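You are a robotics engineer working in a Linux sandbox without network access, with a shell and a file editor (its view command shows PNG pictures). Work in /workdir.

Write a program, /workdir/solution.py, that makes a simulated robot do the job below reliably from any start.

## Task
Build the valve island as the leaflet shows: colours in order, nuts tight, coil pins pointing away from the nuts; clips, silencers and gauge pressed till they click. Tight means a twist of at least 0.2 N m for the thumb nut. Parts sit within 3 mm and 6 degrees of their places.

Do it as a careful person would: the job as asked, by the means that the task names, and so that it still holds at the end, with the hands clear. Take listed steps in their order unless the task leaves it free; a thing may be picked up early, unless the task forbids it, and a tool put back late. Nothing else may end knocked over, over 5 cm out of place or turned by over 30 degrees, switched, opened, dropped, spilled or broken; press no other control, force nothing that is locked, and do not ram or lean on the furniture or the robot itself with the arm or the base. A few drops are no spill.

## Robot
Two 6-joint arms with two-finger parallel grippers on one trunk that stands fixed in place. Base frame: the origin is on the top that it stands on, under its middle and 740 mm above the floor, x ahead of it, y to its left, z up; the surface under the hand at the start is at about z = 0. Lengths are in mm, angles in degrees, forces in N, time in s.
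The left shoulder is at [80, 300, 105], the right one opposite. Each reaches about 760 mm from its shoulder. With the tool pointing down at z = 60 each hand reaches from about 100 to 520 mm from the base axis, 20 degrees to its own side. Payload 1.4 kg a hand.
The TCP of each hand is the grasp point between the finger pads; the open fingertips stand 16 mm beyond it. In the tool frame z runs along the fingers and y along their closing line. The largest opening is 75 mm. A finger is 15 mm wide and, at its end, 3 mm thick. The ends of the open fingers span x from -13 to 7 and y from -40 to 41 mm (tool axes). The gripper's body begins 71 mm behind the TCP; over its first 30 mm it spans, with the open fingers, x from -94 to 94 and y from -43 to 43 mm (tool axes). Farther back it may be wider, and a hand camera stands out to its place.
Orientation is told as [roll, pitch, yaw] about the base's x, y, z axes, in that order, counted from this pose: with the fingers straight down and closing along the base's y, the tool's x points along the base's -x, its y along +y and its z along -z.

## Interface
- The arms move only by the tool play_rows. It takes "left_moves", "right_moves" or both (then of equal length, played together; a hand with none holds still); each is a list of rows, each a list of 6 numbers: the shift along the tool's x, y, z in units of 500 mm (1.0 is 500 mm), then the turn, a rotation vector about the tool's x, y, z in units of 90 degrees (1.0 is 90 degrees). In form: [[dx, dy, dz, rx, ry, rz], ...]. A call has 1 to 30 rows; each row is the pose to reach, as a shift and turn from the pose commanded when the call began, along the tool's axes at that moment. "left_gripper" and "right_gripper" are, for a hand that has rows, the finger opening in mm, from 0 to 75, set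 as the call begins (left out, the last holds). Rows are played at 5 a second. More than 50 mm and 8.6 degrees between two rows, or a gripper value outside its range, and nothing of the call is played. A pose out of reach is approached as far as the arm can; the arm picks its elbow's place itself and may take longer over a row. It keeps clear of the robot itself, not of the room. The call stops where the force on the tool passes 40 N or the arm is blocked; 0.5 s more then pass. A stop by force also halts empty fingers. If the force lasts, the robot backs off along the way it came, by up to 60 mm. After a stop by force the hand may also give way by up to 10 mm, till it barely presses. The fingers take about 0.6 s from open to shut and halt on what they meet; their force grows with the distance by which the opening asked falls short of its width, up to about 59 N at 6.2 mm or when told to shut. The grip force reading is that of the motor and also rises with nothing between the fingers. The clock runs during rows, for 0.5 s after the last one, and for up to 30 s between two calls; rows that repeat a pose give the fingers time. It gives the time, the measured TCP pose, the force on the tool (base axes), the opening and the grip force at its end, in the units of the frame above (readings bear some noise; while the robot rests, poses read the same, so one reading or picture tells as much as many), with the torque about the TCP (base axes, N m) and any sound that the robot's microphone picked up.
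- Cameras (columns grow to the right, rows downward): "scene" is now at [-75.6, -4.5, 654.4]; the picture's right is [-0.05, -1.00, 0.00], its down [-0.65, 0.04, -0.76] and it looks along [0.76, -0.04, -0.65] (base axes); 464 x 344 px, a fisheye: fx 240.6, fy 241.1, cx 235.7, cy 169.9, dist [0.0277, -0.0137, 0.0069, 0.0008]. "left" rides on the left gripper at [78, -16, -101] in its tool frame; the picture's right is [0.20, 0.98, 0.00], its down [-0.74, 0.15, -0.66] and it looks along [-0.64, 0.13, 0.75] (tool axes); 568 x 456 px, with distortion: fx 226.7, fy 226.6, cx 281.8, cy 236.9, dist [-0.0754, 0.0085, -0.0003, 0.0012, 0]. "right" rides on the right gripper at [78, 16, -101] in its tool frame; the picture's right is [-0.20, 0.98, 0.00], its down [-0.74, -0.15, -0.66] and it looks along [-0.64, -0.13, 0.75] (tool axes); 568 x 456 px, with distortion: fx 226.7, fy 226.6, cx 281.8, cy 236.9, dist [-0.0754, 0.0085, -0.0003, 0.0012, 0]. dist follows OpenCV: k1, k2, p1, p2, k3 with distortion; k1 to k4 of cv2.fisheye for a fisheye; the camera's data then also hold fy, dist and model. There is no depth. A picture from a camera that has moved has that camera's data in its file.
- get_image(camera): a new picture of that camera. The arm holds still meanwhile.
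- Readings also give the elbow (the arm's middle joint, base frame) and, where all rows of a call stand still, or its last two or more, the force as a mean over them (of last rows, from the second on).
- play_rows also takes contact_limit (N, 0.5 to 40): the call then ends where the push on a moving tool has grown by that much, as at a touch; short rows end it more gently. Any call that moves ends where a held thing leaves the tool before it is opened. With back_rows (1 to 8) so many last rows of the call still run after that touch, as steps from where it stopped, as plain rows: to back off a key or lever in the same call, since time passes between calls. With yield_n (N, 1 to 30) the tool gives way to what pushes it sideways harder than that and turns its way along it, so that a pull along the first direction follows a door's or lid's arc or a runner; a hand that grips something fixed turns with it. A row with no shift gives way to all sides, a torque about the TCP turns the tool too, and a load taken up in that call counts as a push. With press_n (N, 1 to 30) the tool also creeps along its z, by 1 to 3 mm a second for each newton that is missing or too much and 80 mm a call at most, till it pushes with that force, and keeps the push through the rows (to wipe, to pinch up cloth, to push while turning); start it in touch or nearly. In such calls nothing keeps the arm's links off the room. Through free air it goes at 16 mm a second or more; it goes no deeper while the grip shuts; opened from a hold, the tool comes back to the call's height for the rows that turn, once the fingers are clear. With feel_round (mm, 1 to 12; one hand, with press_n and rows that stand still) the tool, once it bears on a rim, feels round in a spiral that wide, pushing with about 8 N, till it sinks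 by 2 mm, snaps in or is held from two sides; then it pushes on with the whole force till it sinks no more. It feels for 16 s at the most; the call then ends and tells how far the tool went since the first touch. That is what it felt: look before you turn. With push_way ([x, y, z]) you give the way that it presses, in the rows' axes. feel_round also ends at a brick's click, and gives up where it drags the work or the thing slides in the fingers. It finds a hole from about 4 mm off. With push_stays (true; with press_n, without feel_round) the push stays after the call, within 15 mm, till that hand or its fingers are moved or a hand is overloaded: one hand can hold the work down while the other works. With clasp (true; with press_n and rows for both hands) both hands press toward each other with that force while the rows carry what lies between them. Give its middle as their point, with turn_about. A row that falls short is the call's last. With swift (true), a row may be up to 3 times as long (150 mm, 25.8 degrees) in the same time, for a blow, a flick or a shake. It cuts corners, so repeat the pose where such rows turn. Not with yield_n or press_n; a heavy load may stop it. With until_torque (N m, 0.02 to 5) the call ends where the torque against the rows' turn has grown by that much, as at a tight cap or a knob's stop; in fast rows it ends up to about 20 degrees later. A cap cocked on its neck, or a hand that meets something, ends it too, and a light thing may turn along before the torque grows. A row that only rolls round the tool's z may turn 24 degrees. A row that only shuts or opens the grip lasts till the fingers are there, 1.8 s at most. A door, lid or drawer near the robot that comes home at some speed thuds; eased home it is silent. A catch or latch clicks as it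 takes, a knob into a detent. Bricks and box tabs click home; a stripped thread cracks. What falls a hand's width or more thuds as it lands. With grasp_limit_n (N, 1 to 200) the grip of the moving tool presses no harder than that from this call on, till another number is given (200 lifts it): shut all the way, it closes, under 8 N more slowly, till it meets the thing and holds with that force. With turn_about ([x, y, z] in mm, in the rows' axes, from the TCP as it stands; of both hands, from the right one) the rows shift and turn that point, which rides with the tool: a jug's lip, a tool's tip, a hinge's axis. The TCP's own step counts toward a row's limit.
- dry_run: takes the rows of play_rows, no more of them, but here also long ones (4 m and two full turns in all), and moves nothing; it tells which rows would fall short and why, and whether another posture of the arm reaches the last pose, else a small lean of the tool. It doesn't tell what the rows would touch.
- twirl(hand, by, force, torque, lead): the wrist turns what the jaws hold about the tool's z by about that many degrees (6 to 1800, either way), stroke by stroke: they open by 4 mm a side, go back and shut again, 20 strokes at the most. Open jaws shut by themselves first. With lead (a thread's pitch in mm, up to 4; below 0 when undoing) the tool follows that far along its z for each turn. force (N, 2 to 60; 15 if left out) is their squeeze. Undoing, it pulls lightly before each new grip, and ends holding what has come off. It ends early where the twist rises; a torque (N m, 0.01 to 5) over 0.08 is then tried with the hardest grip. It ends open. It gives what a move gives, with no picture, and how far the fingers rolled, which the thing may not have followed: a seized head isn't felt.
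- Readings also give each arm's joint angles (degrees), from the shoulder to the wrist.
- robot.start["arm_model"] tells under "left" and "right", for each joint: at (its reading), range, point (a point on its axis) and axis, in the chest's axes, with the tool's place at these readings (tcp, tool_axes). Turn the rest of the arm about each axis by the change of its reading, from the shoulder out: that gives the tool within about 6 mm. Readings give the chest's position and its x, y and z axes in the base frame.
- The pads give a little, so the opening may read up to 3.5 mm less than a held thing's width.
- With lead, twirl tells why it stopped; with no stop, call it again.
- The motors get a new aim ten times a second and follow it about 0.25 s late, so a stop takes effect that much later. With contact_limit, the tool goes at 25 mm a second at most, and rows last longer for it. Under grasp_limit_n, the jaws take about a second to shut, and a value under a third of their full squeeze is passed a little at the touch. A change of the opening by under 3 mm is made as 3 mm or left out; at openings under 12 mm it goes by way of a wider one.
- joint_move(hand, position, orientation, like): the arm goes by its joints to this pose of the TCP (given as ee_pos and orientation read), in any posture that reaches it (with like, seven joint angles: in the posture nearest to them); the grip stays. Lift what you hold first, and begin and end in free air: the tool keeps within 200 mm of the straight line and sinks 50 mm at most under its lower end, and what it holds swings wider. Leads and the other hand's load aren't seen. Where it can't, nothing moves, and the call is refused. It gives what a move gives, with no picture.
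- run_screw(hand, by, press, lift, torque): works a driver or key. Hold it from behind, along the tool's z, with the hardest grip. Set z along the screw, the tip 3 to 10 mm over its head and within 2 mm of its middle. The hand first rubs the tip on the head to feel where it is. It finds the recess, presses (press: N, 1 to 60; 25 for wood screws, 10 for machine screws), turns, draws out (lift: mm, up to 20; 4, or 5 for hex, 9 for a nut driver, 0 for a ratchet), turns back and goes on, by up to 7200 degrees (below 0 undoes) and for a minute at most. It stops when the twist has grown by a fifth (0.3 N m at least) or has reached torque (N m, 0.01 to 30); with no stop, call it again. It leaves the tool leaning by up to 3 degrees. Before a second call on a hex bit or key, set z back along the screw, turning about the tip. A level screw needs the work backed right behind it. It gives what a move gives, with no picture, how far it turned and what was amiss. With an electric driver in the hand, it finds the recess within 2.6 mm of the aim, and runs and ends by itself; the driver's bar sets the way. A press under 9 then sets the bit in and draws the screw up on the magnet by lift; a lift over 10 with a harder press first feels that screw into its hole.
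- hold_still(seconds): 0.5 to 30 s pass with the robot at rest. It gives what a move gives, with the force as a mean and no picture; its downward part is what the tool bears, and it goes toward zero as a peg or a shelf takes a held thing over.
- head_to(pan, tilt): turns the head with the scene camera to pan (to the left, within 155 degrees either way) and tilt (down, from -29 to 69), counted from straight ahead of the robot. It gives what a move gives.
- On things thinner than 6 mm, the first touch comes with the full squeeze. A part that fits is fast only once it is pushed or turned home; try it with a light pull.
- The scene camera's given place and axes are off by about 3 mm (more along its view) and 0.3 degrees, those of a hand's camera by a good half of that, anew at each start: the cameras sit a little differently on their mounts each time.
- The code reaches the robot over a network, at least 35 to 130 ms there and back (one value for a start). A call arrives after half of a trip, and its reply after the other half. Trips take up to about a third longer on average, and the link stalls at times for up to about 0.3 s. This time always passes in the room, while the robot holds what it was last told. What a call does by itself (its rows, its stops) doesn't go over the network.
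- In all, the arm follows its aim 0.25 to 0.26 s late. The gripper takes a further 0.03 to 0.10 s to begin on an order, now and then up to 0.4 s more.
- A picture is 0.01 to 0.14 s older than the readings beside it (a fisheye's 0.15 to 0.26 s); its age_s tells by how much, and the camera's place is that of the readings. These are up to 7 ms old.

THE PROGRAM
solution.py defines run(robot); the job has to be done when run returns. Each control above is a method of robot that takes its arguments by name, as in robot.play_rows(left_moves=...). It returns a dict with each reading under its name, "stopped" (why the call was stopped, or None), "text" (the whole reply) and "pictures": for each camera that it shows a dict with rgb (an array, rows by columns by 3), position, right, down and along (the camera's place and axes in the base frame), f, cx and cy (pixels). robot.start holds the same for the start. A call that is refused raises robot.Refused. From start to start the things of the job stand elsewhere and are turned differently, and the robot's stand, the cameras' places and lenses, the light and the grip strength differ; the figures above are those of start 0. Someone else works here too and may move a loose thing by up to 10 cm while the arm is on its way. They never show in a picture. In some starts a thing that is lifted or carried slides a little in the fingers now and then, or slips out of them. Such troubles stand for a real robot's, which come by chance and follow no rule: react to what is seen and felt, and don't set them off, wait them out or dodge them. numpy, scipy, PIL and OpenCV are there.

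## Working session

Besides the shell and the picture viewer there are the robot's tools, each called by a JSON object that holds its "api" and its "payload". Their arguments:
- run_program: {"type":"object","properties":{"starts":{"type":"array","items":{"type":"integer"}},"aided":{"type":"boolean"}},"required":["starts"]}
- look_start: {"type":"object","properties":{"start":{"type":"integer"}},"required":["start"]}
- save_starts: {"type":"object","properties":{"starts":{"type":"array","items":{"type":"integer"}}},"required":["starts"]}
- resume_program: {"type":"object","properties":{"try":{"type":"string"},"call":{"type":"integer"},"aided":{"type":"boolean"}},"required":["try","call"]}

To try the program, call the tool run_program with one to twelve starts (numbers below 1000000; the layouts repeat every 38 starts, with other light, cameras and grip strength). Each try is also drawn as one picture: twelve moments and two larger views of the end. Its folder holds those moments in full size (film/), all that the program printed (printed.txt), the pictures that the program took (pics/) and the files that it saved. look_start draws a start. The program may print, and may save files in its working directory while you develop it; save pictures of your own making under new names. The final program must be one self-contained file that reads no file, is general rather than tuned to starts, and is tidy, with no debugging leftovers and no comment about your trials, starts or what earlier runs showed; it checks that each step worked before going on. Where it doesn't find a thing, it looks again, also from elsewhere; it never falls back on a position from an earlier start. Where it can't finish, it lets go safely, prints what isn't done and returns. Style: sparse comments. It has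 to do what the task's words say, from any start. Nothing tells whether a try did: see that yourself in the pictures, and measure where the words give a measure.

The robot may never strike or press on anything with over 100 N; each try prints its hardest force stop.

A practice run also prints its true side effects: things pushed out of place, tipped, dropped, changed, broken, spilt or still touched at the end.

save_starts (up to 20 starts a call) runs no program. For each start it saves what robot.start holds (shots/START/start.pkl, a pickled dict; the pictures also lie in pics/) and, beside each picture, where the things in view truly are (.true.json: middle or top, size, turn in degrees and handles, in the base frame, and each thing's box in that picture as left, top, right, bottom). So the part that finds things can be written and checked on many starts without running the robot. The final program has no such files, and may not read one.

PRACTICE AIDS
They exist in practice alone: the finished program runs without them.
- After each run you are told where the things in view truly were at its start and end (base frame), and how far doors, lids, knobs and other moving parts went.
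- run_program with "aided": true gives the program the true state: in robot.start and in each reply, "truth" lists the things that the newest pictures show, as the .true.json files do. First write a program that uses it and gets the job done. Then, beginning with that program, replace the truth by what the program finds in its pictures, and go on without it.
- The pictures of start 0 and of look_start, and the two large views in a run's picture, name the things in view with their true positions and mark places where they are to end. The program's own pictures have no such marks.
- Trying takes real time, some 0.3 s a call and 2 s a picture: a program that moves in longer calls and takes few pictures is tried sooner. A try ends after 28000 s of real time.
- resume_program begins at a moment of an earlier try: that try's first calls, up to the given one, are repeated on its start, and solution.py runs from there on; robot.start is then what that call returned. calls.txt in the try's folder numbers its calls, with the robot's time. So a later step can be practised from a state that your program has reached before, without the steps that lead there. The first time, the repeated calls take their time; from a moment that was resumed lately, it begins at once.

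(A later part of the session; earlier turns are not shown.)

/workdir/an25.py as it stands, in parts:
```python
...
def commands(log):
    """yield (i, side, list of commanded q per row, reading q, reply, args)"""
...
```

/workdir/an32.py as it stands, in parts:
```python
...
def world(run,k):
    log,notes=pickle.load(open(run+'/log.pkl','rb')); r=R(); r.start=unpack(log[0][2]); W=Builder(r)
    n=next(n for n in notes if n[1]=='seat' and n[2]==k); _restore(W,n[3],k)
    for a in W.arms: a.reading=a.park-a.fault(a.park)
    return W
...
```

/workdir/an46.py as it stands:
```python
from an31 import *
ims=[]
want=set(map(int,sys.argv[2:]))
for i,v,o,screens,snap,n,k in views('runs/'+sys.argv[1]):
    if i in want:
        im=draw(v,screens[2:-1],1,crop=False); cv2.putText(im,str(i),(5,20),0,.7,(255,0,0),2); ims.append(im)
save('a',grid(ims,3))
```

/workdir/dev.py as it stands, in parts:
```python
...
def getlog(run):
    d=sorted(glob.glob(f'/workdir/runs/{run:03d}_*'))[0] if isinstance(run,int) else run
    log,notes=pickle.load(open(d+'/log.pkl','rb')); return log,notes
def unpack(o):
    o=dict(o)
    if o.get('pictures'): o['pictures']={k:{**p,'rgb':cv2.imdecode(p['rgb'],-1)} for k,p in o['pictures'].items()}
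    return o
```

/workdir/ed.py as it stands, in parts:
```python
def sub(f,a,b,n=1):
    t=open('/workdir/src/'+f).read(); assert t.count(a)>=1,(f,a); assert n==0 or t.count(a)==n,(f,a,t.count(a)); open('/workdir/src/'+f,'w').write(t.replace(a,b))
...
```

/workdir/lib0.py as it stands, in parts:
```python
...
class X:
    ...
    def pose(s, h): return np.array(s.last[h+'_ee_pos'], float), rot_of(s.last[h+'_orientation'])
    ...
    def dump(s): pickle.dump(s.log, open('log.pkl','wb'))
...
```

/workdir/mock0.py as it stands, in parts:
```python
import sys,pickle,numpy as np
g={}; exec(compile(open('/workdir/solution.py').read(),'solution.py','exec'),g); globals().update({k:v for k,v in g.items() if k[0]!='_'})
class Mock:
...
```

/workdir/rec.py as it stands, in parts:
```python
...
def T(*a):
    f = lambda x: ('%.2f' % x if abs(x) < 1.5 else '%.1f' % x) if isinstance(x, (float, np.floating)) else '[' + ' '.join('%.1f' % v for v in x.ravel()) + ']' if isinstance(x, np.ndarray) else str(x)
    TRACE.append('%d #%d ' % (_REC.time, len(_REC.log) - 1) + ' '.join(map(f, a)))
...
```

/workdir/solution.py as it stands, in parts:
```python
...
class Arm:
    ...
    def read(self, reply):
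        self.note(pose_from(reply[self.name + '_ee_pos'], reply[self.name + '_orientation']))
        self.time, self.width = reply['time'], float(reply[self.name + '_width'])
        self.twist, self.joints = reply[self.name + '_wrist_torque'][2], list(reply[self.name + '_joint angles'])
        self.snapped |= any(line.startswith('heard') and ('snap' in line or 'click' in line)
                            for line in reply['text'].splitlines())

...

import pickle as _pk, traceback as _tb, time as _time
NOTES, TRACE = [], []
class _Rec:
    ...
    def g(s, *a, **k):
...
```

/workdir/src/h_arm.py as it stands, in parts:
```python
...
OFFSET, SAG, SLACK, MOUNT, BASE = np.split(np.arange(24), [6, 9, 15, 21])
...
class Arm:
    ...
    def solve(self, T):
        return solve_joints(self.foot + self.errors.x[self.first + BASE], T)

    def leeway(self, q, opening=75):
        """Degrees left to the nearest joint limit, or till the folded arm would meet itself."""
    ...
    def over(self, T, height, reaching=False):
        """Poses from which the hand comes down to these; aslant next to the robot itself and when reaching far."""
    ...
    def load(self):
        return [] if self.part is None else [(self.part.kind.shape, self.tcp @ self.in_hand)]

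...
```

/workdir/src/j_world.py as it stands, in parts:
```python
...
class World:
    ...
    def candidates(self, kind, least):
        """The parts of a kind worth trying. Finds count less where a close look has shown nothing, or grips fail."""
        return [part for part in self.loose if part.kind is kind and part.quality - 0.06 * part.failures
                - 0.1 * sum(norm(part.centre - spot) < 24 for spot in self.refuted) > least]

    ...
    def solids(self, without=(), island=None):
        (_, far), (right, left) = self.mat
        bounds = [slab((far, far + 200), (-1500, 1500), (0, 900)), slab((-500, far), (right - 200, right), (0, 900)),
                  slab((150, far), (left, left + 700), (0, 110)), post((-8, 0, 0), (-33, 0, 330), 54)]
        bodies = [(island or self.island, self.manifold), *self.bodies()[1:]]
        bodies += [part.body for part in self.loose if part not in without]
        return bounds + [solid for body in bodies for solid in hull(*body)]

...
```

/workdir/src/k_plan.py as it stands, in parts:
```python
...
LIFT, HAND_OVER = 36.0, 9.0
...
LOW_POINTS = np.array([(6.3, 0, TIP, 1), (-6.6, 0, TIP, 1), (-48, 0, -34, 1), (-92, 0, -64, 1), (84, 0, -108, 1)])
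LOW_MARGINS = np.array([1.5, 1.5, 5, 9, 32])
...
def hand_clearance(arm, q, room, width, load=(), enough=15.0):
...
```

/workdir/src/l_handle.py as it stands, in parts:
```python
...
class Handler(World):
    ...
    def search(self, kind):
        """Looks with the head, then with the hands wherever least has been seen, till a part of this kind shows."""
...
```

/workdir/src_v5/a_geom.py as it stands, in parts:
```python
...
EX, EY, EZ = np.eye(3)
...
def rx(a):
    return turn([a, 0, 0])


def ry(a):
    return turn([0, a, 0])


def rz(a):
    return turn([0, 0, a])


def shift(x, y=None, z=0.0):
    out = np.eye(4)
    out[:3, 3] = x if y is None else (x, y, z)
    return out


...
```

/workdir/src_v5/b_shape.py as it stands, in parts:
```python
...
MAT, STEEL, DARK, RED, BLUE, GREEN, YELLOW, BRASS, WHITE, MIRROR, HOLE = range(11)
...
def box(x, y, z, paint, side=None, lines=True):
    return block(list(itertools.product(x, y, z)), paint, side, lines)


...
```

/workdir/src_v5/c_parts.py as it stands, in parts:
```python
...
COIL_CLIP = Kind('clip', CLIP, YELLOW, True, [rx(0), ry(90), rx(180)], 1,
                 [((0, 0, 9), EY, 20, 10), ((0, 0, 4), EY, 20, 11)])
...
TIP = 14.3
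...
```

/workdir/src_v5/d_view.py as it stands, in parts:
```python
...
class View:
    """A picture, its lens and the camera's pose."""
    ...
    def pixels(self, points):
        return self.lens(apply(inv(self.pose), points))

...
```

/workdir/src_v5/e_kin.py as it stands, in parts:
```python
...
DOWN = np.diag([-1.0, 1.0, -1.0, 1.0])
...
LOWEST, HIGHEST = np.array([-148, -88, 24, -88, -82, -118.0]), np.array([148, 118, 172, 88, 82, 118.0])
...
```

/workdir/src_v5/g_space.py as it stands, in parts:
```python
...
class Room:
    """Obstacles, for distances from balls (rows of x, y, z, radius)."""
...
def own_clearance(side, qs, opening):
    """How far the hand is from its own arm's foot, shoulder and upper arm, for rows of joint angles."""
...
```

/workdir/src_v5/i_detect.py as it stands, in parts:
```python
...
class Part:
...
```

```bash
cd /workdir; python sh.py runs/020_start202 62 76; python an46.py 020_start202 42 47 66 69 79 81; sed -n 1,149p src/c_parts.py | grep -n -i -A12 "clip" | head -60
```

```text
62 play r 11  167.8 [-171.7 -482.7  257.9] [ 20. -27. 178.] w 54.0 gf 0.2 F [ 0. -1. -4.] tq 0.0 [ 0.2  5.1 -2.7  4.1 -0.8  0.1] 
63 join r 0  168.5 [-170.8 -484.   257.7] [ 20. -27. 178.] w 54.0 gf 0.1 F [-0.  0.  0.] tq 0.0  
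64 play r 3 limit_n=200 gripper=75 169.7 [-171.2 -483.5  257.7] [ 20. -27. 178.] w 75.1 gf 0.2 F [-0. -0. -1.] tq 0.0 [-0.1  0.2  0.1  0.1  0.   0. ] 
65 play r 8  171.9 [  35.  -443.7  119.7] [   1.    4. -175.] w 75.1 gf 0.1 F [-4. -3.  2.] tq 0.09 [-0.3  0.3 -0.8 -0.7 -0.4  1.1] 
66 get_image []
67 play r 3 limit_n=200 gripper=40 177.9 [  34.6 -443.8  119. ] [   1.    4. -175.] w 40.0 gf 0.0 F [-1. -1. -0.] tq 0.03 [-0.3  0.3  0.3 -0.3  0.1  0.1] 
68 play r 16  181.7 [ -11.1 -377.4   66.3] [ -17.   37. -179.] w 40.0 gf 0.2 F [-0. -2. -1.] tq 0.02 [ 0.2  0.3  0.3 -0.   0.  -0.1] 
69 get_image []
70 play r 15  185.4 [   8.6 -371.3   30.4] [ -16.   36. -178.] w 40.0 gf 0.1 F [-2.  0.  1.] tq -0.01 [ 0.  -0.1 -0.1  0.3 -0.2  0.1] 
71 play r 9  187.8 [   8.4 -371.5   30.3] [ -16.   36. -178.] w 40.0 gf 0.1 F [-1. -0.  2.] tq 0.04 [-0.  -0.  -0.5  0.9 -0.3  0.3] 
72 play r 9  190.1 [   8.6 -371.6   30.2] [ -16.   36. -178.] w 40.0 gf 0.0 F [-1. -1.  4.] tq 0.02 [-0.  -0.1 -0.5  1.3 -0.4  0.3] 
73 play r 3 limit_n=200 gripper=0 191.3 [  10.1 -370.9   31.3] [ -16.   36. -179.] w 0.0 gf 40.1 F [-3. -1.  2.] tq 0.04 [-0.2 -0.2 -0.7  1.3 -0.1  0.3] 
74 play r 3 limit_n=200 gripper=40 192.5 [  10.2 -371.    31.4] [ -16.   36. -179.] w 40.0 gf 0.2 F [-1. -1.  0.] tq 0.1 [ 0.1 -0.1 -0.1  1.  -0.3  0.3] 
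75 play r 4  193.8 [ -15.9 -380.6   69.7] [ -16.   36. -178.] w 40.0 gf 0.1 F [ 2. -2. -4.] tq -0.12 [ 0.3  1.2  1.3 -1.7  1.3 -1. ] 
76 play r 11  197.9 [-170.1 -482.1  269.8] [  18.  -29. -175.] w 40.0 gf 0.0 F [-1. -1. -3.] tq -0.02 [ 0.2  0.8  0.6  1.9 -1.1 -0.2] 
45:CLIP = Shape([rod((0, 0, 0), 13.3, 10, YELLOW), rod((0, 0, 0), 0.1, 5, HOLE, -EZ)], 1.5)
46-SILENCER = Shape([rod((0, 0, 0), 13.2, 4, DARK), rod((0, 0, 13.2), 7.3, 9, DARK), rod((0, 0, 20.5), 26.5, 8.8, WHITE)],
47-                 1.5)
48-GAUGE = Shape([rod((0, 0, 0), 14, 3, BRASS), rod((0, 0, 14), 11, 7, BRASS), rod((0, 0, 25), 18.4, 21, DARK),
49-               rod((0, 0, 43.5), 0.1, 18.7, WHITE)], 1.8)
50-LEAFLET = Shape([box((0, 1), (-210.5, 210.5), (0, 300), WHITE)], 8)
51-LEAFLET_FOOT, LEAFLET_LEAN = Shape([box((0, 184), (-212, 212), (-4, 0), STEEL)], 8), ry(30)
52-RAIL = Shape([box((-15, 15), (-78, 78), (0, 19), WHITE), box((-11, 11), (-92, 92), (0, 2), WHITE)]
53-             + [rod((0, y, 19), 0.1, 4 if y else 3, HOLE) for y in (-62, 0, 62)], 3)
54-STAND = Shape([rod((0, 0, 0), 25, 52, DARK), rod((0, 0, 0), 520, 24, DARK, ry(-12)[:3, 2])]
55-              + [box((22, 98), (y - 102, y + 102), (0, 8), DARK) for y in (-300, 300)]
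56-              + [rod((60, y, 0), 135, 40, DARK) for y in (-300, 300)], 40)
57-
--
91:COIL_CLIP = Kind('clip', CLIP, YELLOW, True, [rx(0), ry(90), rx(180)], 1,
92-                 [((0, 0, 9), EY, 20, 10), ((0, 0, 4), EY, 20, 11)])
93-PLUG_SILENCER = Kind('silencer', SILENCER, WHITE, True, [ry(90), rx(0), rx(180)], 1,
94-                     [((0, 0, 33), EY, 17.6, 10.5), ((0, 0, 23.5), EZ, 47, 10.5)])
95-PLUG_GAUGE = Kind('gauge', GAUGE, DARK, True, [rx(0), ry(90), rx(180), ry(54)], 2, [((0, 0, 33), EY, 42, 8)])
96:KINDS = [*VALVES.values(), *COILS.values(), THUMB_NUT, COIL_CLIP, PLUG_SILENCER, PLUG_GAUGE]
97-
98-
99-class Seat:
100-    """A part's place on the manifold. travel: how far it slides on. mouth: its point that meets first."""
101-
102-    def __init__(self, kind, where, spot, travel, mouth=(0, 0, 0), leans=(-65, 40)):
103-        self.kind, self.name, self.pose, self.travel = kind, f'{kind.name} {where}', shift(*spot), travel
104-        self.mouth, self.leans, self.island = mouth, leans, None
105-
106-
107-def leaflet_steps():
108-    """The seats in the leaflet's order, each with the island as it is by then, and the finished island."""
--
115:    seats += [Seat(COIL_CLIP, where, (TUBE_X, y, 92), TUBE_TOP - 92) for where, y in stations]
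116-    seats += [Seat(PLUG_GAUGE if paint == RED else PLUG_SILENCER, f'in port {k + 1}', (x, y, PORT_TOP - 13), 13)
117-              for k, (x, y, paint) in enumerate(PORTS)]
118-    island = MANIFOLD
119-    for seat in seats:
120-        seat.island = island
121-        island = Shape(island.solids + [placed(seat.pose, solid) for solid in seat.kind.shape.solids])
122-    return seats, island
123-
124-
125-SEATS, FINISHED = leaflet_steps()
126-
127-TIP = 14.3Traceback (most recent call last):
  File "/workdir/an46.py", line 7, in <module>
    save('a',grid(ims,3))
             ~~~~^^^^^^^
  File "/workdir/tools.py", line 6, in grid
    h=max(i.shape[0] for i in ims); w=max(i.shape[1] for i in ims)
ValueError: max() iterable argument is empty
```

View /workdir/v/a.png

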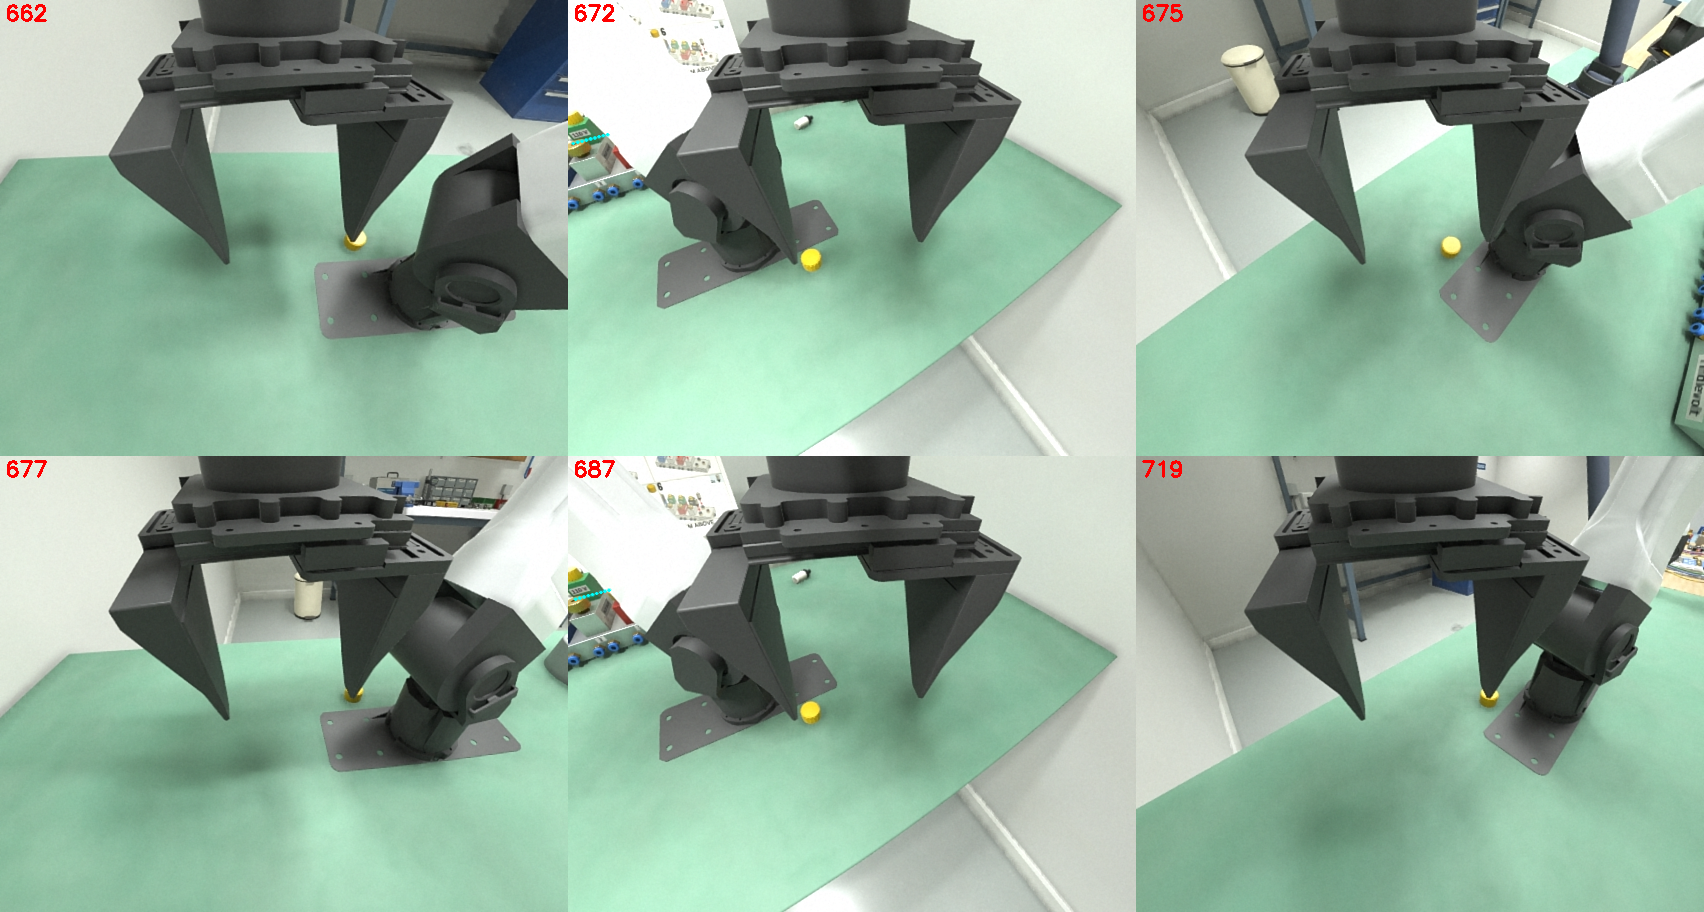

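```bash
cd /workdir; cat > an75.py <<'E'
import pickle,sys,cv2,numpy as np
log,notes=pickle.load(open('runs/'+sys.argv[1]+'/log.pkl','rb')); ims=[]
for i in map(int,sys.argv[2:]):
    p=next(iter(log[i][2]['pictures'].values())); im=cv2.imdecode(p['rgb'],1)[...,::-1]; im=np.ascontiguousarray(im[60:340,80:490]); cv2.putText(im,str(i),(5,20),0,.7,(0,0,255),2); ims.append(im)
while len(ims)%3: ims.append(ims[0]*0)
cv2.imwrite('v/a.png',np.vstack([np.hstack(ims[i:i+3]) for i in range(0,len(ims),3)]))
E
python an75.py 020_start202 42 47 66 69 79 81; python - <<'E'
import pickle,numpy as np
np.set_printoptions(precision=1,suppress=True)
log,notes=pickle.load(open('/workdir/runs/020_start202/log.pkl','rb'))
for n in notes:
    if n[1]=='pic' and n[0]-1 in (47,58,69): print(n[0]-1,n[4][:3,3],log[n[0]-2][2]['right_ee_pos'])
for i in (47,69,79):
    print([(t['name'],t['centre']) for t in log[i][2].get('truth',[]) if 'clip' in t['name']])
E
```

```text
47 [ -23.8 -365.5   63.1] [-8.2, -374.7, 67.8]
58 [ -21.1 -366.2   62.6] [-5.6, -375.6, 67.5]
69 [ -25.9 -368.2   60.7] [-11.1, -377.4, 66.3]
[('coil clip', [133.0, -387.0, 7.0]), ('coil clip', [207.0, -348.0, 7.0]), ('coil clip', [4.0, -355.0, 7.0])]
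[('coil clip', [133.0, -387.0, 7.0]), ('coil clip', [207.0, -348.0, 7.0]), ('coil clip', [4.0, -355.0, 7.0])]
[('coil clip', [133.0, -387.0, 7.0]), ('coil clip', [207.0, -348.0, 7.0]), ('coil clip', [14.0, -343.0, 7.0])]
```

View /workdir/v/a.png

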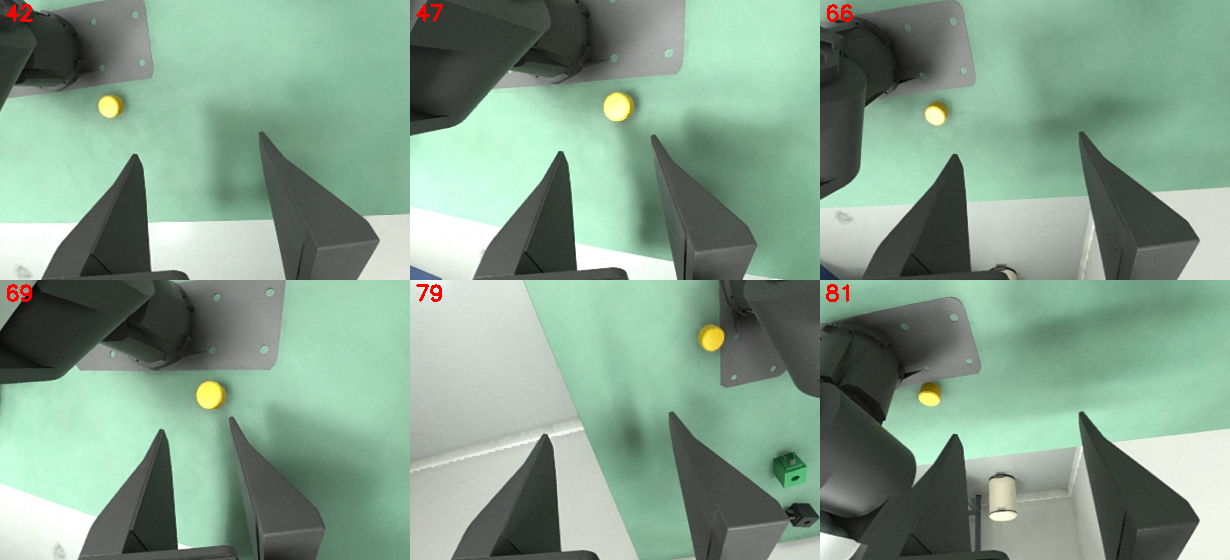

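```bash
cd /workdir; cat > an76.py <<'E'
from dev import *
import pickle
np.set_printoptions(precision=1,suppress=True)
def plate(run,idx):
    log,notes=pickle.load(open('runs/'+run+'/log.pkl','rb')); V=[]
    for n in notes:
        if n[1]=='pic' and n[0]-1 in idx:
            v=View(unpack(log[n[0]-1][2])['pictures'][n[2]]); v.pose=n[3]; V.append(v)
    return V
V=plate('020_start202',(36,38,40,42,47,66,69,79,81))
ims=[]
for z in (0,6,12):
    row=[]
    for v in V[:8]:
        xs,ys=np.meshgrid(np.arange(-20,110,1.),np.arange(-420,-300,1.)); P=np.stack([xs,ys,xs*0+z],-1).reshape(-1,3)
        px=v.pixels(P).reshape(*xs.shape,2).astype(np.float32)
        im=cv2.remap(np.ascontiguousarray(v.rgb).astype(np.uint8),px[...,0],px[...,1],cv2.INTER_LINEAR); im=cv2.resize(im,None,fx=1.5,fy=1.5)
        cv2.rectangle(im,(int(42*1.5),int(18*1.5)),(int(118*1.5),300),(255,0,0),1); row.append(im)
    ims.append(np.hstack(row))
cv2.imwrite('v/a.png',np.vstack(ims)[...,::-1])
print([v.pose[:3,3] for v in V])
E
python an76.py; python - <<'E'
from dev import *
for q,o in (((-147,2,136,74,-3,31),54),((-146,12,134,72,-4,26),40)):
    pass
import pickle
from an25 import *
log,notes=getlog('runs/020_start202')
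for i,h,c,q,o,a in commands(log):
    if i in (48,59,70):
        c=np.array(c); print(i,np.round(c[:6],0).tolist(),own_clearance(-1,c[:8],54 if i<60 else 40).round(1))
E
```

```text
[array([ 131.1, -375.9,  215.8]), array([  88.7, -434. ,  227.1]), array([ 163.1, -440.5,  181.3]), array([  14.8, -461.5,  228.6]), array([  11.1, -409.7,  179.9]), array([  97.7, -449.1,  221. ]), array([  -8.7, -415. ,  180.4]), array([ -56.4, -272.8,  229.3]), array([ 170.6, -436.7,  180.4])]
48 [[-148.0, 2.0, 129.0, 80.0, 2.0, -29.0], [-148.0, 2.0, 131.0, 78.0, 3.0, -30.0], [-148.0, 3.0, 132.0, 77.0, 3.0, -31.0], [-148.0, 3.0, 133.0, 76.0, 3.0, -31.0], [-148.0, 2.0, 134.0, 75.0, 4.0, -31.0], [-148.0, 3.0, 137.0, 72.0, 4.0, -32.0]] [14.3 14.3 14.2 14.2 12.8  6.   7.   7.1]
59 [[-148.0, 1.0, 129.0, 80.0, 2.0, -30.0], [-148.0, 2.0, 131.0, 78.0, 3.0, -30.0], [-148.0, 3.0, 132.0, 77.0, 3.0, -29.0], [-148.0, 3.0, 133.0, 76.0, 3.0, -29.0], [-148.0, 2.0, 134.0, 75.0, 4.0, -31.0], [-148.0, 3.0, 137.0, 72.0, 4.0, -32.0]] [13.2 13.3 14.2 14.5 12.7  5.8  5.6  5.7]
70 [[-148.0, 12.0, 125.0, 83.0, 3.0, -25.0], [-148.0, 13.0, 127.0, 80.0, 4.0, -24.0], [-148.0, 13.0, 128.0, 79.0, 4.0, -24.0], [-147.0, 13.0, 129.0, 78.0, 4.0, -26.0], [-146.0, 13.0, 133.0, 75.0, 5.0, -26.0], [-146.0, 14.0, 134.0, 71.0, 5.0, -27.0]] [25.4 19.7 18.1 14.1  5.7  5.4  5.3  6.6]
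```

View /workdir/v/a.png

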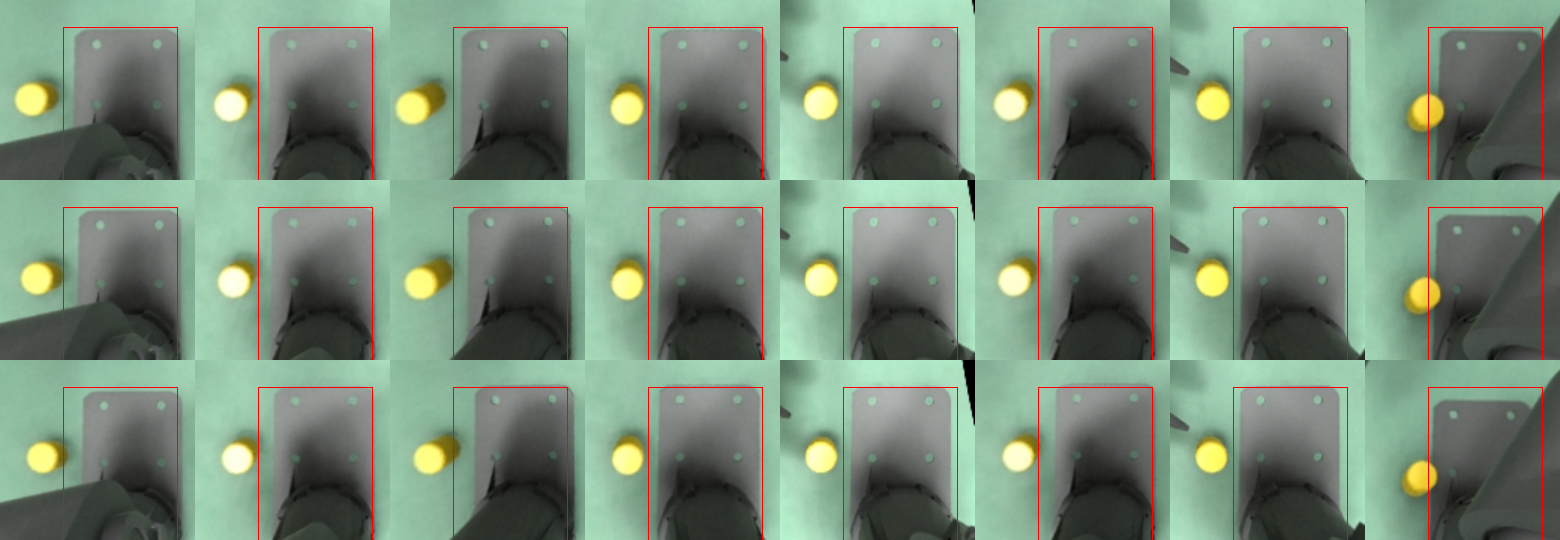

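```bash
cd /workdir; cp -r src src_v6; python - <<'E'
from ed import *
sub('c_parts.py',"box((22, 98), (y - 102, y + 102), (0, 8), DARK)","box((23, 97), (y - 102, y + 102), (0, 2), DARK)")
sub('j_world.py',"part.quality - 0.06 * part.failures\n","part.quality - 0.06 * min(part.failures, 6)\n")
E
sed -n '/def candidates/,/^$/p' src/j_world.py; python build.py; python an73.py 202 126 132 204; cat > an77.py <<'E'
from an25 import *
import glob,re
out=[]
for run in sorted(glob.glob('runs/0[12]*_start*')):
    try: log,notes=getlog(run)
    except Exception: continue
    for i,h,c,q,o,a in commands(log):
        c=np.array(c); t=[l for l in o['text'].splitlines() if 'out of reach' in l and h in l]
        m=re.search(r"row (\d+): the arm would meet ([^;]*); short by ([\d.]+)",t[0]) if t else None
        side=1 if h=='left' else -1; w=o[h+'_width']
        if not np.isfinite(c).all(): continue
        if m:
            k=int(m[1]); 
            if k<=len(c): out.append((1,side,c[k-1],w,float(m[3]),run,i,m[2]))
        elif not t and c[:,2].max()>122 and not o['stopped']:
            out+=[(0,side,x,w,0,run,i,'') for x in c if x[2]>122]
pickle.dump(out,open('guard.pkl','wb'))
for hit,side,q,w,s,run,i,what in out:
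    if hit and q[2]>112: print(run[5:],i,side,q.round().astype(int),round(w),s,own_clearance(side,q[None],w).round(1),what[:16])
P=np.array([own_clearance(s,q[None],w)[0] for hit,s,q,w,*_ in out if not hit]); print(len(P),np.percentile(P,[0,1,5,20]))
E
timeout 300 python an77.py | tail -40
```

```text
    def candidates(self, kind, least):
        """The parts of a kind worth trying. Finds count less where a close look has shown nothing, or grips fail."""
        return [part for part in self.loose if part.kind is kind and part.quality - 0.06 * min(part.failures, 6)
                - 0.1 * sum(norm(part.centre - spot) < 24 for spot in self.refuted) > least]

2476 lines
202 [   4.5 -357.     6.7] [0. 0. 1.] [-3.5  0.   0. ]
  plan 2 3 48.1 right 34 20 40 [-145.   14.  135.   69.    0.  -24.] [-1.29  0.13] [np.float64(7.6), 15.0] 3 0.6s
  shove [(array([ 0., 36.,  0.]), 30)] 0.9s
  look [array([ 131., -376.,  216.]), array([ 148., -403.,  200.])] 0.0s
126 [   6.3 -353.     6.7] [0. 0. 1.] [-3.5  0.   0. ]
  plan 3 3 48.9 right 34 20 40 [-145.   13.  135.   69.    1.  -24.] [-1.41 -0.51] [np.float64(7.6), 15.0] 3 0.6s
  shove [] 0.9s
  look [array([ 132., -375.,  216.]), array([ 149., -402.,  200.])] 0.0s
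132 [ 133.4 -319.     6.7] [0. 0. 1.] [0. 0. 0.]
  plan 0 3 27.1 right 24 20 40 [-25.  -0. 142.  67.  -4. -24.] [1.17 9.85] [np.float64(8.2), 15.0] 3 0.7s
  shove [(array([31., 53.,  0.]), 30)] 3.8s
  look [array([  39., -370.,  227.]), array([  26., -403.,  210.])] 0.0s
204 [71.2  6.8  6.7] [0. 0. 1.] [3.5 0.  0. ]
  plan 0 3 23.1 left 35 20 54 [-64.  26. 113.  58. -31.  60.] [30.03 17.88] [np.float64(5.0), 15.0] 3 9.0s
  shove [] 3.1s
  look [array([ 89., 171., 188.]), array([119., 219., 175.])] 0.0s
011_start1 143 1 [-82 -28 149  63 -13 -96] 45 6.0 [-14.7] the robot's body
011_start1 150 1 [-80 -29 145  68 -13 -96] 45 10.0 [-16.1] the robot's body
011_start1 151 1 [-81 -28 148  64 -12 -97] 45 6.0 [-14.4] the robot's body
011_start1 152 1 [-81 -28 149  63 -13 -96] 45 7.0 [-15.7] the robot's body
011_start1 166 1 [-79 -31 134  79  -5 -99] 45 29.0 [16.2] the robot's body
011_start1 168 1 [-81 -29 141  72 -11 -97] 45 6.0 [-12.2] the robot's body
011_start1 169 1 [-82 -29 148  63 -12 -97] 45 7.0 [-13.4] the robot's body
011_start1 170 1 [-82 -28 149  63 -13 -96] 45 7.0 [-14.7] the robot's body
011_start1 175 1 [-80 -30 137  76  -7 -98] 45 15.0 [1.7] the robot's body
011_start1 177 1 [-82 -30 143  70 -11 -96] 45 9.0 [-13.5] the robot's body
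011_start1 178 1 [-82 -29 148  64 -12 -96] 45 5.0 [-13.6] the robot's body
011_start1 179 1 [-82 -28 149  63 -13 -96] 45 7.0 [-14.8] the robot's body
011_start1 188 1 [-82 -26 147  65 -15 -98] 45 5.0 [-15.1] the robot's body
013_start6 1222 -1 [ 81   9 115  49  10  68] 17 6.0 [143.1] the robot's body
013_start6 1296 -1 [ 80   4 123  47  12  66] 40 8.0 [113.9] the robot's body
013_start6 1368 -1 [-28 -25 155  38  42  56] 16 11.0 [8.3] the robot's body
013_start6 1370 -1 [-28 -25 156  38  40  56] 34 19.0 [1.2] the robot's body
016_start12 415 -1 [ 21 -30 133  78   4 -60] 52 18.0 [16.7] the robot's body
017_start116 114 1 [ 57   4 126  81   4 -10] 44 5.0 [8.] the robot's body
017_start126 634 -1 [-34 -20 136  74  -6  48] 42 17.0 [12.6] the robot's body
017_start126 855 -1 [-137   15  122   84   17   31] 0 7.0 [18.6] the robot's body
017_start132 650 -1 [-43   8 126  78  -6 -40] 0 16.0 [52.9] the robot's body
017_start132 663 -1 [-44   8 125  78  -6 -40] 0 17.0 [53.3] the robot's body
017_start132 676 -1 [-44   8 125  78  -6 -40] 0 17.0 [53.2] the robot's body
017_start132 689 -1 [-44   8 125  78  -6 -40] 0 18.0 [53.1] the robot's body
017_start132 702 -1 [-44   8 125  78  -6 -40] 0 17.0 [53.2] the robot's body
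017_start132 715 -1 [-44   8 125  78  -6 -40] 0 17.0 [53.3] the robot's body
017_start132 728 -1 [-44   8 125  78  -6 -40] 0 17.0 [53.5] the robot's body
017_start132 741 -1 [-44   8 125  78  -6 -40] 0 15.0 [53.4] the robot's body
018_start202 693 -1 [-136   22  129   76   17   31] 0 3.0 [5.8] the robot's body
018_start202 734 -1 [-148    3  135   75    4  -32] 54 7.0 [10.] the robot's body
018_start204 737 1 [-73   5 117  57 -38 -90] 42 7.0 [128.1] the robot's body
018_start204 775 -1 [ 74   2 118  54  46  84] 42 22.0 [135.] the robot's body
018_start204 777 -1 [ 74   6 119  48  46  83] 42 31.0 [140.2] the robot's body
018_start204 789 1 [-62   2 124  54 -37  91] 42 9.0 [96.] the robot's body
018_start204 801 1 [-72  -3 119  54 -47 -78] 42 8.0 [133.5] the robot's body
020_start202 48 -1 [-148    2  134   75    4  -31] 54 3.0 [12.8] the robot's body
020_start202 59 -1 [-148    2  134   75    4  -31] 54 4.0 [12.7] the robot's body
020_start90 39 1 [-77  11 119  54 -36 -99] 54 5.0 [121.9] the robot's body
23549 [-16.96   4.92  11.43  28.08]
```

```bash
cd /workdir; cat > an78.py <<'E'
from replay import *
np.set_printoptions(precision=1,suppress=True)
W=world('runs/018_start202',15); a=W.arms[1]; kind=COIL_CLIP
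W.loose=[]; p=Part(kind,0,shift(6,-356)); W.loose=[p]
print(LOWEST,HIGHEST,W.errors.x[24+BASE],W.errors.x[24+OFFSET])
whole=Room(W.solids()); beside=Room(W.solids([p]))
angles=np.array(list(itertools.product(range(0,360,10),range(-60,61,5),range(-60,61,5))))
turns=np.array([rz(y)@ry(l)@rx(r)@DOWN@shift(0,0,-TIP) for y,l,r in angles])
for ang in (-120,-105,-90,-75):
  for back,h in ((21,6),(17,8)):
    way=rz(ang)[:3,0]; T=shift(p.centre*(1,1,0)-back*way+h*EZ)@turns
    qs=a.solve(np.array([a.over(T,LIFT),T,shift(30*way)@T])); L=a.leeway(qs,0); lw=L.min(0)-99*(T[:,2]@LOW_POINTS.T<LOW_MARGINS).any(1)
    for k in np.argsort(-lw)[:2]: print(ang,back,angles[k],L[:,k],qs[1,k].round(),[round(float(hand_clearance(a,q,beside,0)),1) for q in qs[:,k]],round(float(hand_clearance(a,qs[1,k],whole,0)),1))
E
python an78.py; sed -n 1,49p src/e_kin.py | grep -n "LINKS\|TOOL\|AXES\|LOWEST"
```

```text
[-148.  -88.   24.  -88.  -82. -118.] [148. 118. 172.  88.  82. 118.] [-6.4  3.   3.9] [ 0.6 -0.3  0.2 -2.7 -3.4  1.3]
-120 21 [270  20  55] [-2.8 -1.9  3. ] [-148.   28.  133.   75.   16.   56.] [15.0, 6.3, 15.0] -6.6
-120 21 [270  15  55] [-2.9 -1.9  1.6] [-149.   26.  134.   75.   17.   60.] [15.0, 6.7, 15.0] -5.2
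-120 17 [270  25  50] [-1.9 -1.9  5.8] [-143.   26.  133.   74.   14.   48.] [15.0, 8.4, 15.0] -6.4
-120 17 [270  20  50] [-1.8 -2.   5.5] [-145.   23.  134.   74.   15.   53.] [15.0, 8.8, 15.0] -6.2
-105 21 [270  25  45] [-0.3 -1.5  2.5] [-142.   22.  135.   72.   12.   47.] [15.0, 10.0, 15.0] -6.4
-105 21 [270  20  45] [-0.  -1.6  2.4] [-144.   19.  136.   72.   13.   51.] [15.0, 10.2, 15.0] -5.3
-105 17 [260  30  45] [-0.4 -0.1  3.9] [-147.   25.  133.   73.   13.   41.] [15.0, 12.6, 15.0] -5.2
-105 17 [270  25  45] [-0.8 -1.   3.1] [-141.   22.  134.   73.   12.   46.] [15.0, 11.7, 15.0] -6.0
-90 21 [260  30  40] [1.  0.9 1.1] [-146.   22.  134.   71.   10.   39.] [15.0, 15.0, 15.0] -2.7
-90 21 [270  30  40] [0.4 0.2 0.4] [-138.   22.  134.   72.    8.   41.] [15.0, 15.0, 15.0] -5.2
-90 17 [260  25  40] [1.3 0.7 0.8] [-146.   18.  135.   71.   12.   42.] [15.0, 15.0, 15.0] -3.8
-90 17 [260  30  40] [0.6 0.9 1.1] [-145.   22.  133.   72.   11.   38.] [15.0, 15.0, 15.0] -4.5
-75 21 [260  30  40] [ 0.5  1.1 -0.1] [-146.   23.  133.   72.   10.   39.] [15.0, 15.0, 13.8] 1.1
-75 21 [260  25  40] [ 1.1 -0.6 -0.4] [-148.   19.  134.   71.   11.   43.] [15.0, 15.0, 13.8] 1.1
-75 17 [260  30  40] [ 0.2  2.1 -0.6] [-145.   23.  132.   73.   10.   39.] [15.0, 15.0, 13.3] -1.9
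-75 17 [260  25  40] [ 0.9  0.4 -0.8] [-147.   19.  134.   72.   12.   43.] [15.0, 15.0, 13.6] -1.9
6:TOOL = DOWN @ shift(44.0, 0.0, 166.3)
7:AXES = (2, 1, 1, 1, 0, 2)
8:LINKS = np.array([(0, 0, 0), (20, 0, 0), (0, 0, 264), (-60, 0, 245), (0, 0, -74), (0, 0, 0)])
9:LOWEST, HIGHEST = np.array([-148, -88, 24, -88, -82, -118.0]), np.array([148, 118, 172, 88, 82, 118.0])
15:             shift(-60, 0, 245) @ ry(q[3] - 180), shift(0, 0, -74) @ rx(q[4]), rz(q[5]), TOOL)
21:    axes = np.array([f[:3, k] for f, k in zip(frames, AXES)])
```

```bash
cd /workdir; cat replay.py | head -40; sed -n '/^class Part/,/^class /p' src/i_detect.py src/c_parts.py | head -50
```

```text
"""replay a logged run from a seat's snapshot up to a call"""
from an32 import *
from an32 import _restore
class Stop(BaseException): pass
class Rep:
    Refused=KeyError
    def __init__(s,log,i,end): s.log,s.i,s.end=log,i,end; s.start=unpack(log[0][2])
    def __getattr__(s,name):
        def call(**k):
            if s.i>s.end: raise Stop('end')
            n,kk,o=s.log[s.i]
            if n!=name: raise Stop(f'diverged at {s.i}: {name} vs {n}')
            s.i+=1; return unpack(o)
        return call
def replay(run,k,end,hook=None):
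    log,notes=pickle.load(open(run+'/log.pkl','rb')); n=next(n for n in notes if n[1]=='seat' and n[2]==k)
    r=Rep(log,n[0],end); W=Builder(r)
    last=[l[2] for l in log[:n[0]] if 'left_ee_pos' in l[2]][-1]
    for a in W.arms: a.reading=None; a.read(last)
    _restore(W,n[3],k)
    if hook: hook(W)
    try: W.mount(SEATS[k])
    except Stop as e: print('stop',e)
    return W
def stock(W,c=None,r=250): return [(p.kind.name,p.rest,tuple(p.centre[:2].round().astype(int).tolist()),round(float(p.quality),2)) for p in W.loose if c is None or norm(p.centre[:2]-c[:2])<r]
def blockers(W,p,arm,q,opening):
    S=W.solids([p]); f=arm.frames(q); groups=[moved(f[6],b) for b in hand_balls(arm.side,round(opening))]+[arm_balls(f)+[0,0,0,6]]
    R=Room(S); out=[]
    for g,b in enumerate(groups):
        d=(R.distances(b[:,:3])-b[:,3]).min(1); j=d.argmin()
        if d[j]<4: out.append((g,round(d[j],1),S[j][0][:3,3].round(),S[j][1].round()))
    return out
class Part:
    def __init__(self, kind, rest, pose, quality=1.0, distance=0.0):
        self.kind, self.rest, self.pose, self.quality, self.distance = kind, rest, pose, quality, distance
        self.trust, self.seen_by, self.failures, self.on_top = quality, (), 0, False

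    @property
    def body(self):
        return self.kind.shape, self.pose

    @property
    def centre(self):
        return apply(self.pose, self.kind.shape.middle)

    @property
    def bottom(self):
        return apply(self.pose, self.kind.shape.rims[:, 0])[:, 2].min()

    def rolled(self, rest):
        """The poses in which it would lie in the same place on another side."""
        body = self.kind.shape.solids[0]['spots'].mean(0)
        poses = [rz(bearing(self.pose[:3, 0]) + a) @ self.kind.rests[rest] for a in range(0, 360, 90)]
        return [shift(*(apply(self.pose, body) - apply(pose, body))[:2]) @ pose for pose in poses]


def spread_about(T, deviations):
    """Covariance in a body's own axes, from deviations along the axes of T (given in the body's frame)."""
    A = np.zeros((6, 6))
    A[:3, :3] = A[3:, 3:] = T[:3, :3]
    A[:3, 3:] = np.radians(np.cross(T[:3, 3], T[:3, :3].T).T)
    return A @ np.diag(np.square(deviations)) @ A.T


def lying_spread(kind, pose, along, up, tilt, yaw):
    """Covariance, in its own axes, of a part that lies on the bench."""
    return spread_about(inv(pose) @ shift(apply(pose, kind.shape.middle)), (along, along, up, tilt, tilt, yaw))


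class Finder:
```

```bash
cd /workdir; cat > an79.py <<'E'
"""replay a whole logged harness run with its own program"""
import sys,pickle,runpy,numpy as np,cv2,traceback
np.set_printoptions(precision=1,suppress=True)
run='runs/'+sys.argv[1]; src=open(run+'/solution.py').read().split('import pickle as _pk')[0]; g={'T':lambda *a:None}; exec(compile(src,'sol','exec'),g)
log,notes=pickle.load(open(run+'/log.pkl','rb'))
def unpack(o):
    o=dict(o)
    if o.get('pictures'): o['pictures']={k:{**p,'rgb':cv2.imdecode(p['rgb'],1)} for k,p in o['pictures'].items()}
    return o
class Stop(BaseException): pass
class Rep:
    Refused=KeyError
    def __init__(s): s.i=1; s.start=unpack(log[0][2])
    def __getattr__(s,name):
        def call(**k):
            if s.i>=len(log) or s.i>int(sys.argv[2]): raise Stop('end')
            n,kk,o=log[s.i]
            if n!=name: raise Stop(f'diverged at {s.i}: {name} vs {n}')
            s.i+=1; return unpack(o)
        return call
r=Rep(); keep={}
f=g['Handler'].take
def take(W,part,plan):
    st=plan.pick; print(r.i,'take',part.centre,part.failures,plan.way,round(plan.cost,1),st and (st.arm.name,st.opening,st.arm.solve(st.tool).round()))
    arm=lambda a: dict(aim=a.aim,adrift=a.adrift,park=a.park,opening=a.opening,mount=a.mount,reading=a.reading)
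    keep[r.i]=dict(x=W.errors.x.copy(),P=W.errors.P.copy(),origin=W.origin,mat=W.mat,unseen=W.unseen.copy(),furniture=[p for _,p in W.furniture],arms=[arm(a) for a in W.arms],loose=[(g['KINDS'].index(p.kind),p.rest,p.pose,p.quality,p.trust,p.failures) for p in W.loose])
    pickle.dump(keep,open('snap_'+sys.argv[1]+'.pkl','wb'))
    return f(W,part,plan)
g['Handler'].take=take
t=g['Handler'].travel
def travel(W,*a,**k):
    try: return t(W,*a,**k)
    except Exception as e: print(r.i,'travel',repr(e)); raise
g['Handler'].travel=travel
try: g['run'](r)
except Stop as e: print(e)
E
export OMP_NUM_THREADS=1; python an79.py 020_start204 60 > logs/r204.txt 2>&1 & python an79.py 020_start202 80 > logs/r202.txt 2>&1; wait; cat logs/r204.txt logs/r202.txt | cut -c1-200
```

```text
35 take [76.6  8.3  6.5] 0 3 26.0 ('right', np.int64(54), array([ 79.,  19., 108.,  52.,  15., -24.]))
37 take [76.7  9.5  6.7] 0 3 23.2 ('left', np.int64(54), array([ -79.,   12.,  117.,   58.,  -29., -105.]))
41 take [71.8 10.6  6.7] 0 3 27.9 ('right', np.int64(54), array([ 76.,  30.,  97.,  64.,  22., -27.]))
41 travel NoWay('no free way for the right arm')
41 take [71.8 10.6  6.7] 0.5 3 29.6 ('left', np.int64(54), array([-68.,  30., 104.,  71., -23.,  67.]))
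end
35 take [   2.5 -355.5    6.6] 0 0 inf None
37 take [   8.5 -355.6    6.4] 0 0 inf None
37 take [   8.5 -355.6    6.4] 1 0 inf None
39 take [   8.5 -355.5    6.9] 1 0 inf None
39 take [   8.5 -355.5    6.9] 2 0 inf None
41 take [   6.9 -355.2    6.4] 2 0 inf None
41 take [   6.9 -355.2    6.4] 3 0 inf None
43 take [   8.  -355.     6.6] 3 0 inf None
43 take [   8.  -355.     6.6] 4 3 53.2 ('right', np.int64(40), array([-146.,   -4.,  142.,   66.,   -1.,  -33.]))
45 take [   8.2 -355.3    7. ] 4 3 51.8 ('right', np.int64(54), array([-147.,    2.,  140.,   67.,   -0.,  -30.]))
51 take [   7.  -356.5    7.8] 5 3 52.5 ('right', np.int64(54), array([-146.,    2.,  139.,   67.,   -0.,  -30.]))
56 take [   9.3 -356.4    6.8] 5 3 58.6 ('right', np.int64(54), array([-146.,    1.,  140.,   67.,    0.,  -31.]))
62 take [   7.2 -356.     7. ] 6 3 57.9 ('right', np.int64(54), array([-147.,    2.,  140.,   67.,   -0.,  -30.]))
67 take [   8.9 -356.9    6.6] 6 3 64.7 ('right', np.int64(40), array([-148.,   -4.,  142.,   66.,   -0.,  -36.]))
67 travel NoWay('no free way for the right arm')
67 take [   8.9 -356.9    6.6] 6.5 3 68.5 ('right', np.int64(40), array([-145.,   13.,  135.,   69.,    1.,  -25.]))
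76 take [   7.  -356.6    7.6] 7.5 3 55.7 ('right', np.int64(40), array([-147.,   18.,  133.,   71.,    2.,  -23.]))
80 take [  17.6 -342.9    5.6] 7.5 0 inf None
80 take [  17.6 -342.9    5.6] 8.5 0 inf None
end
```

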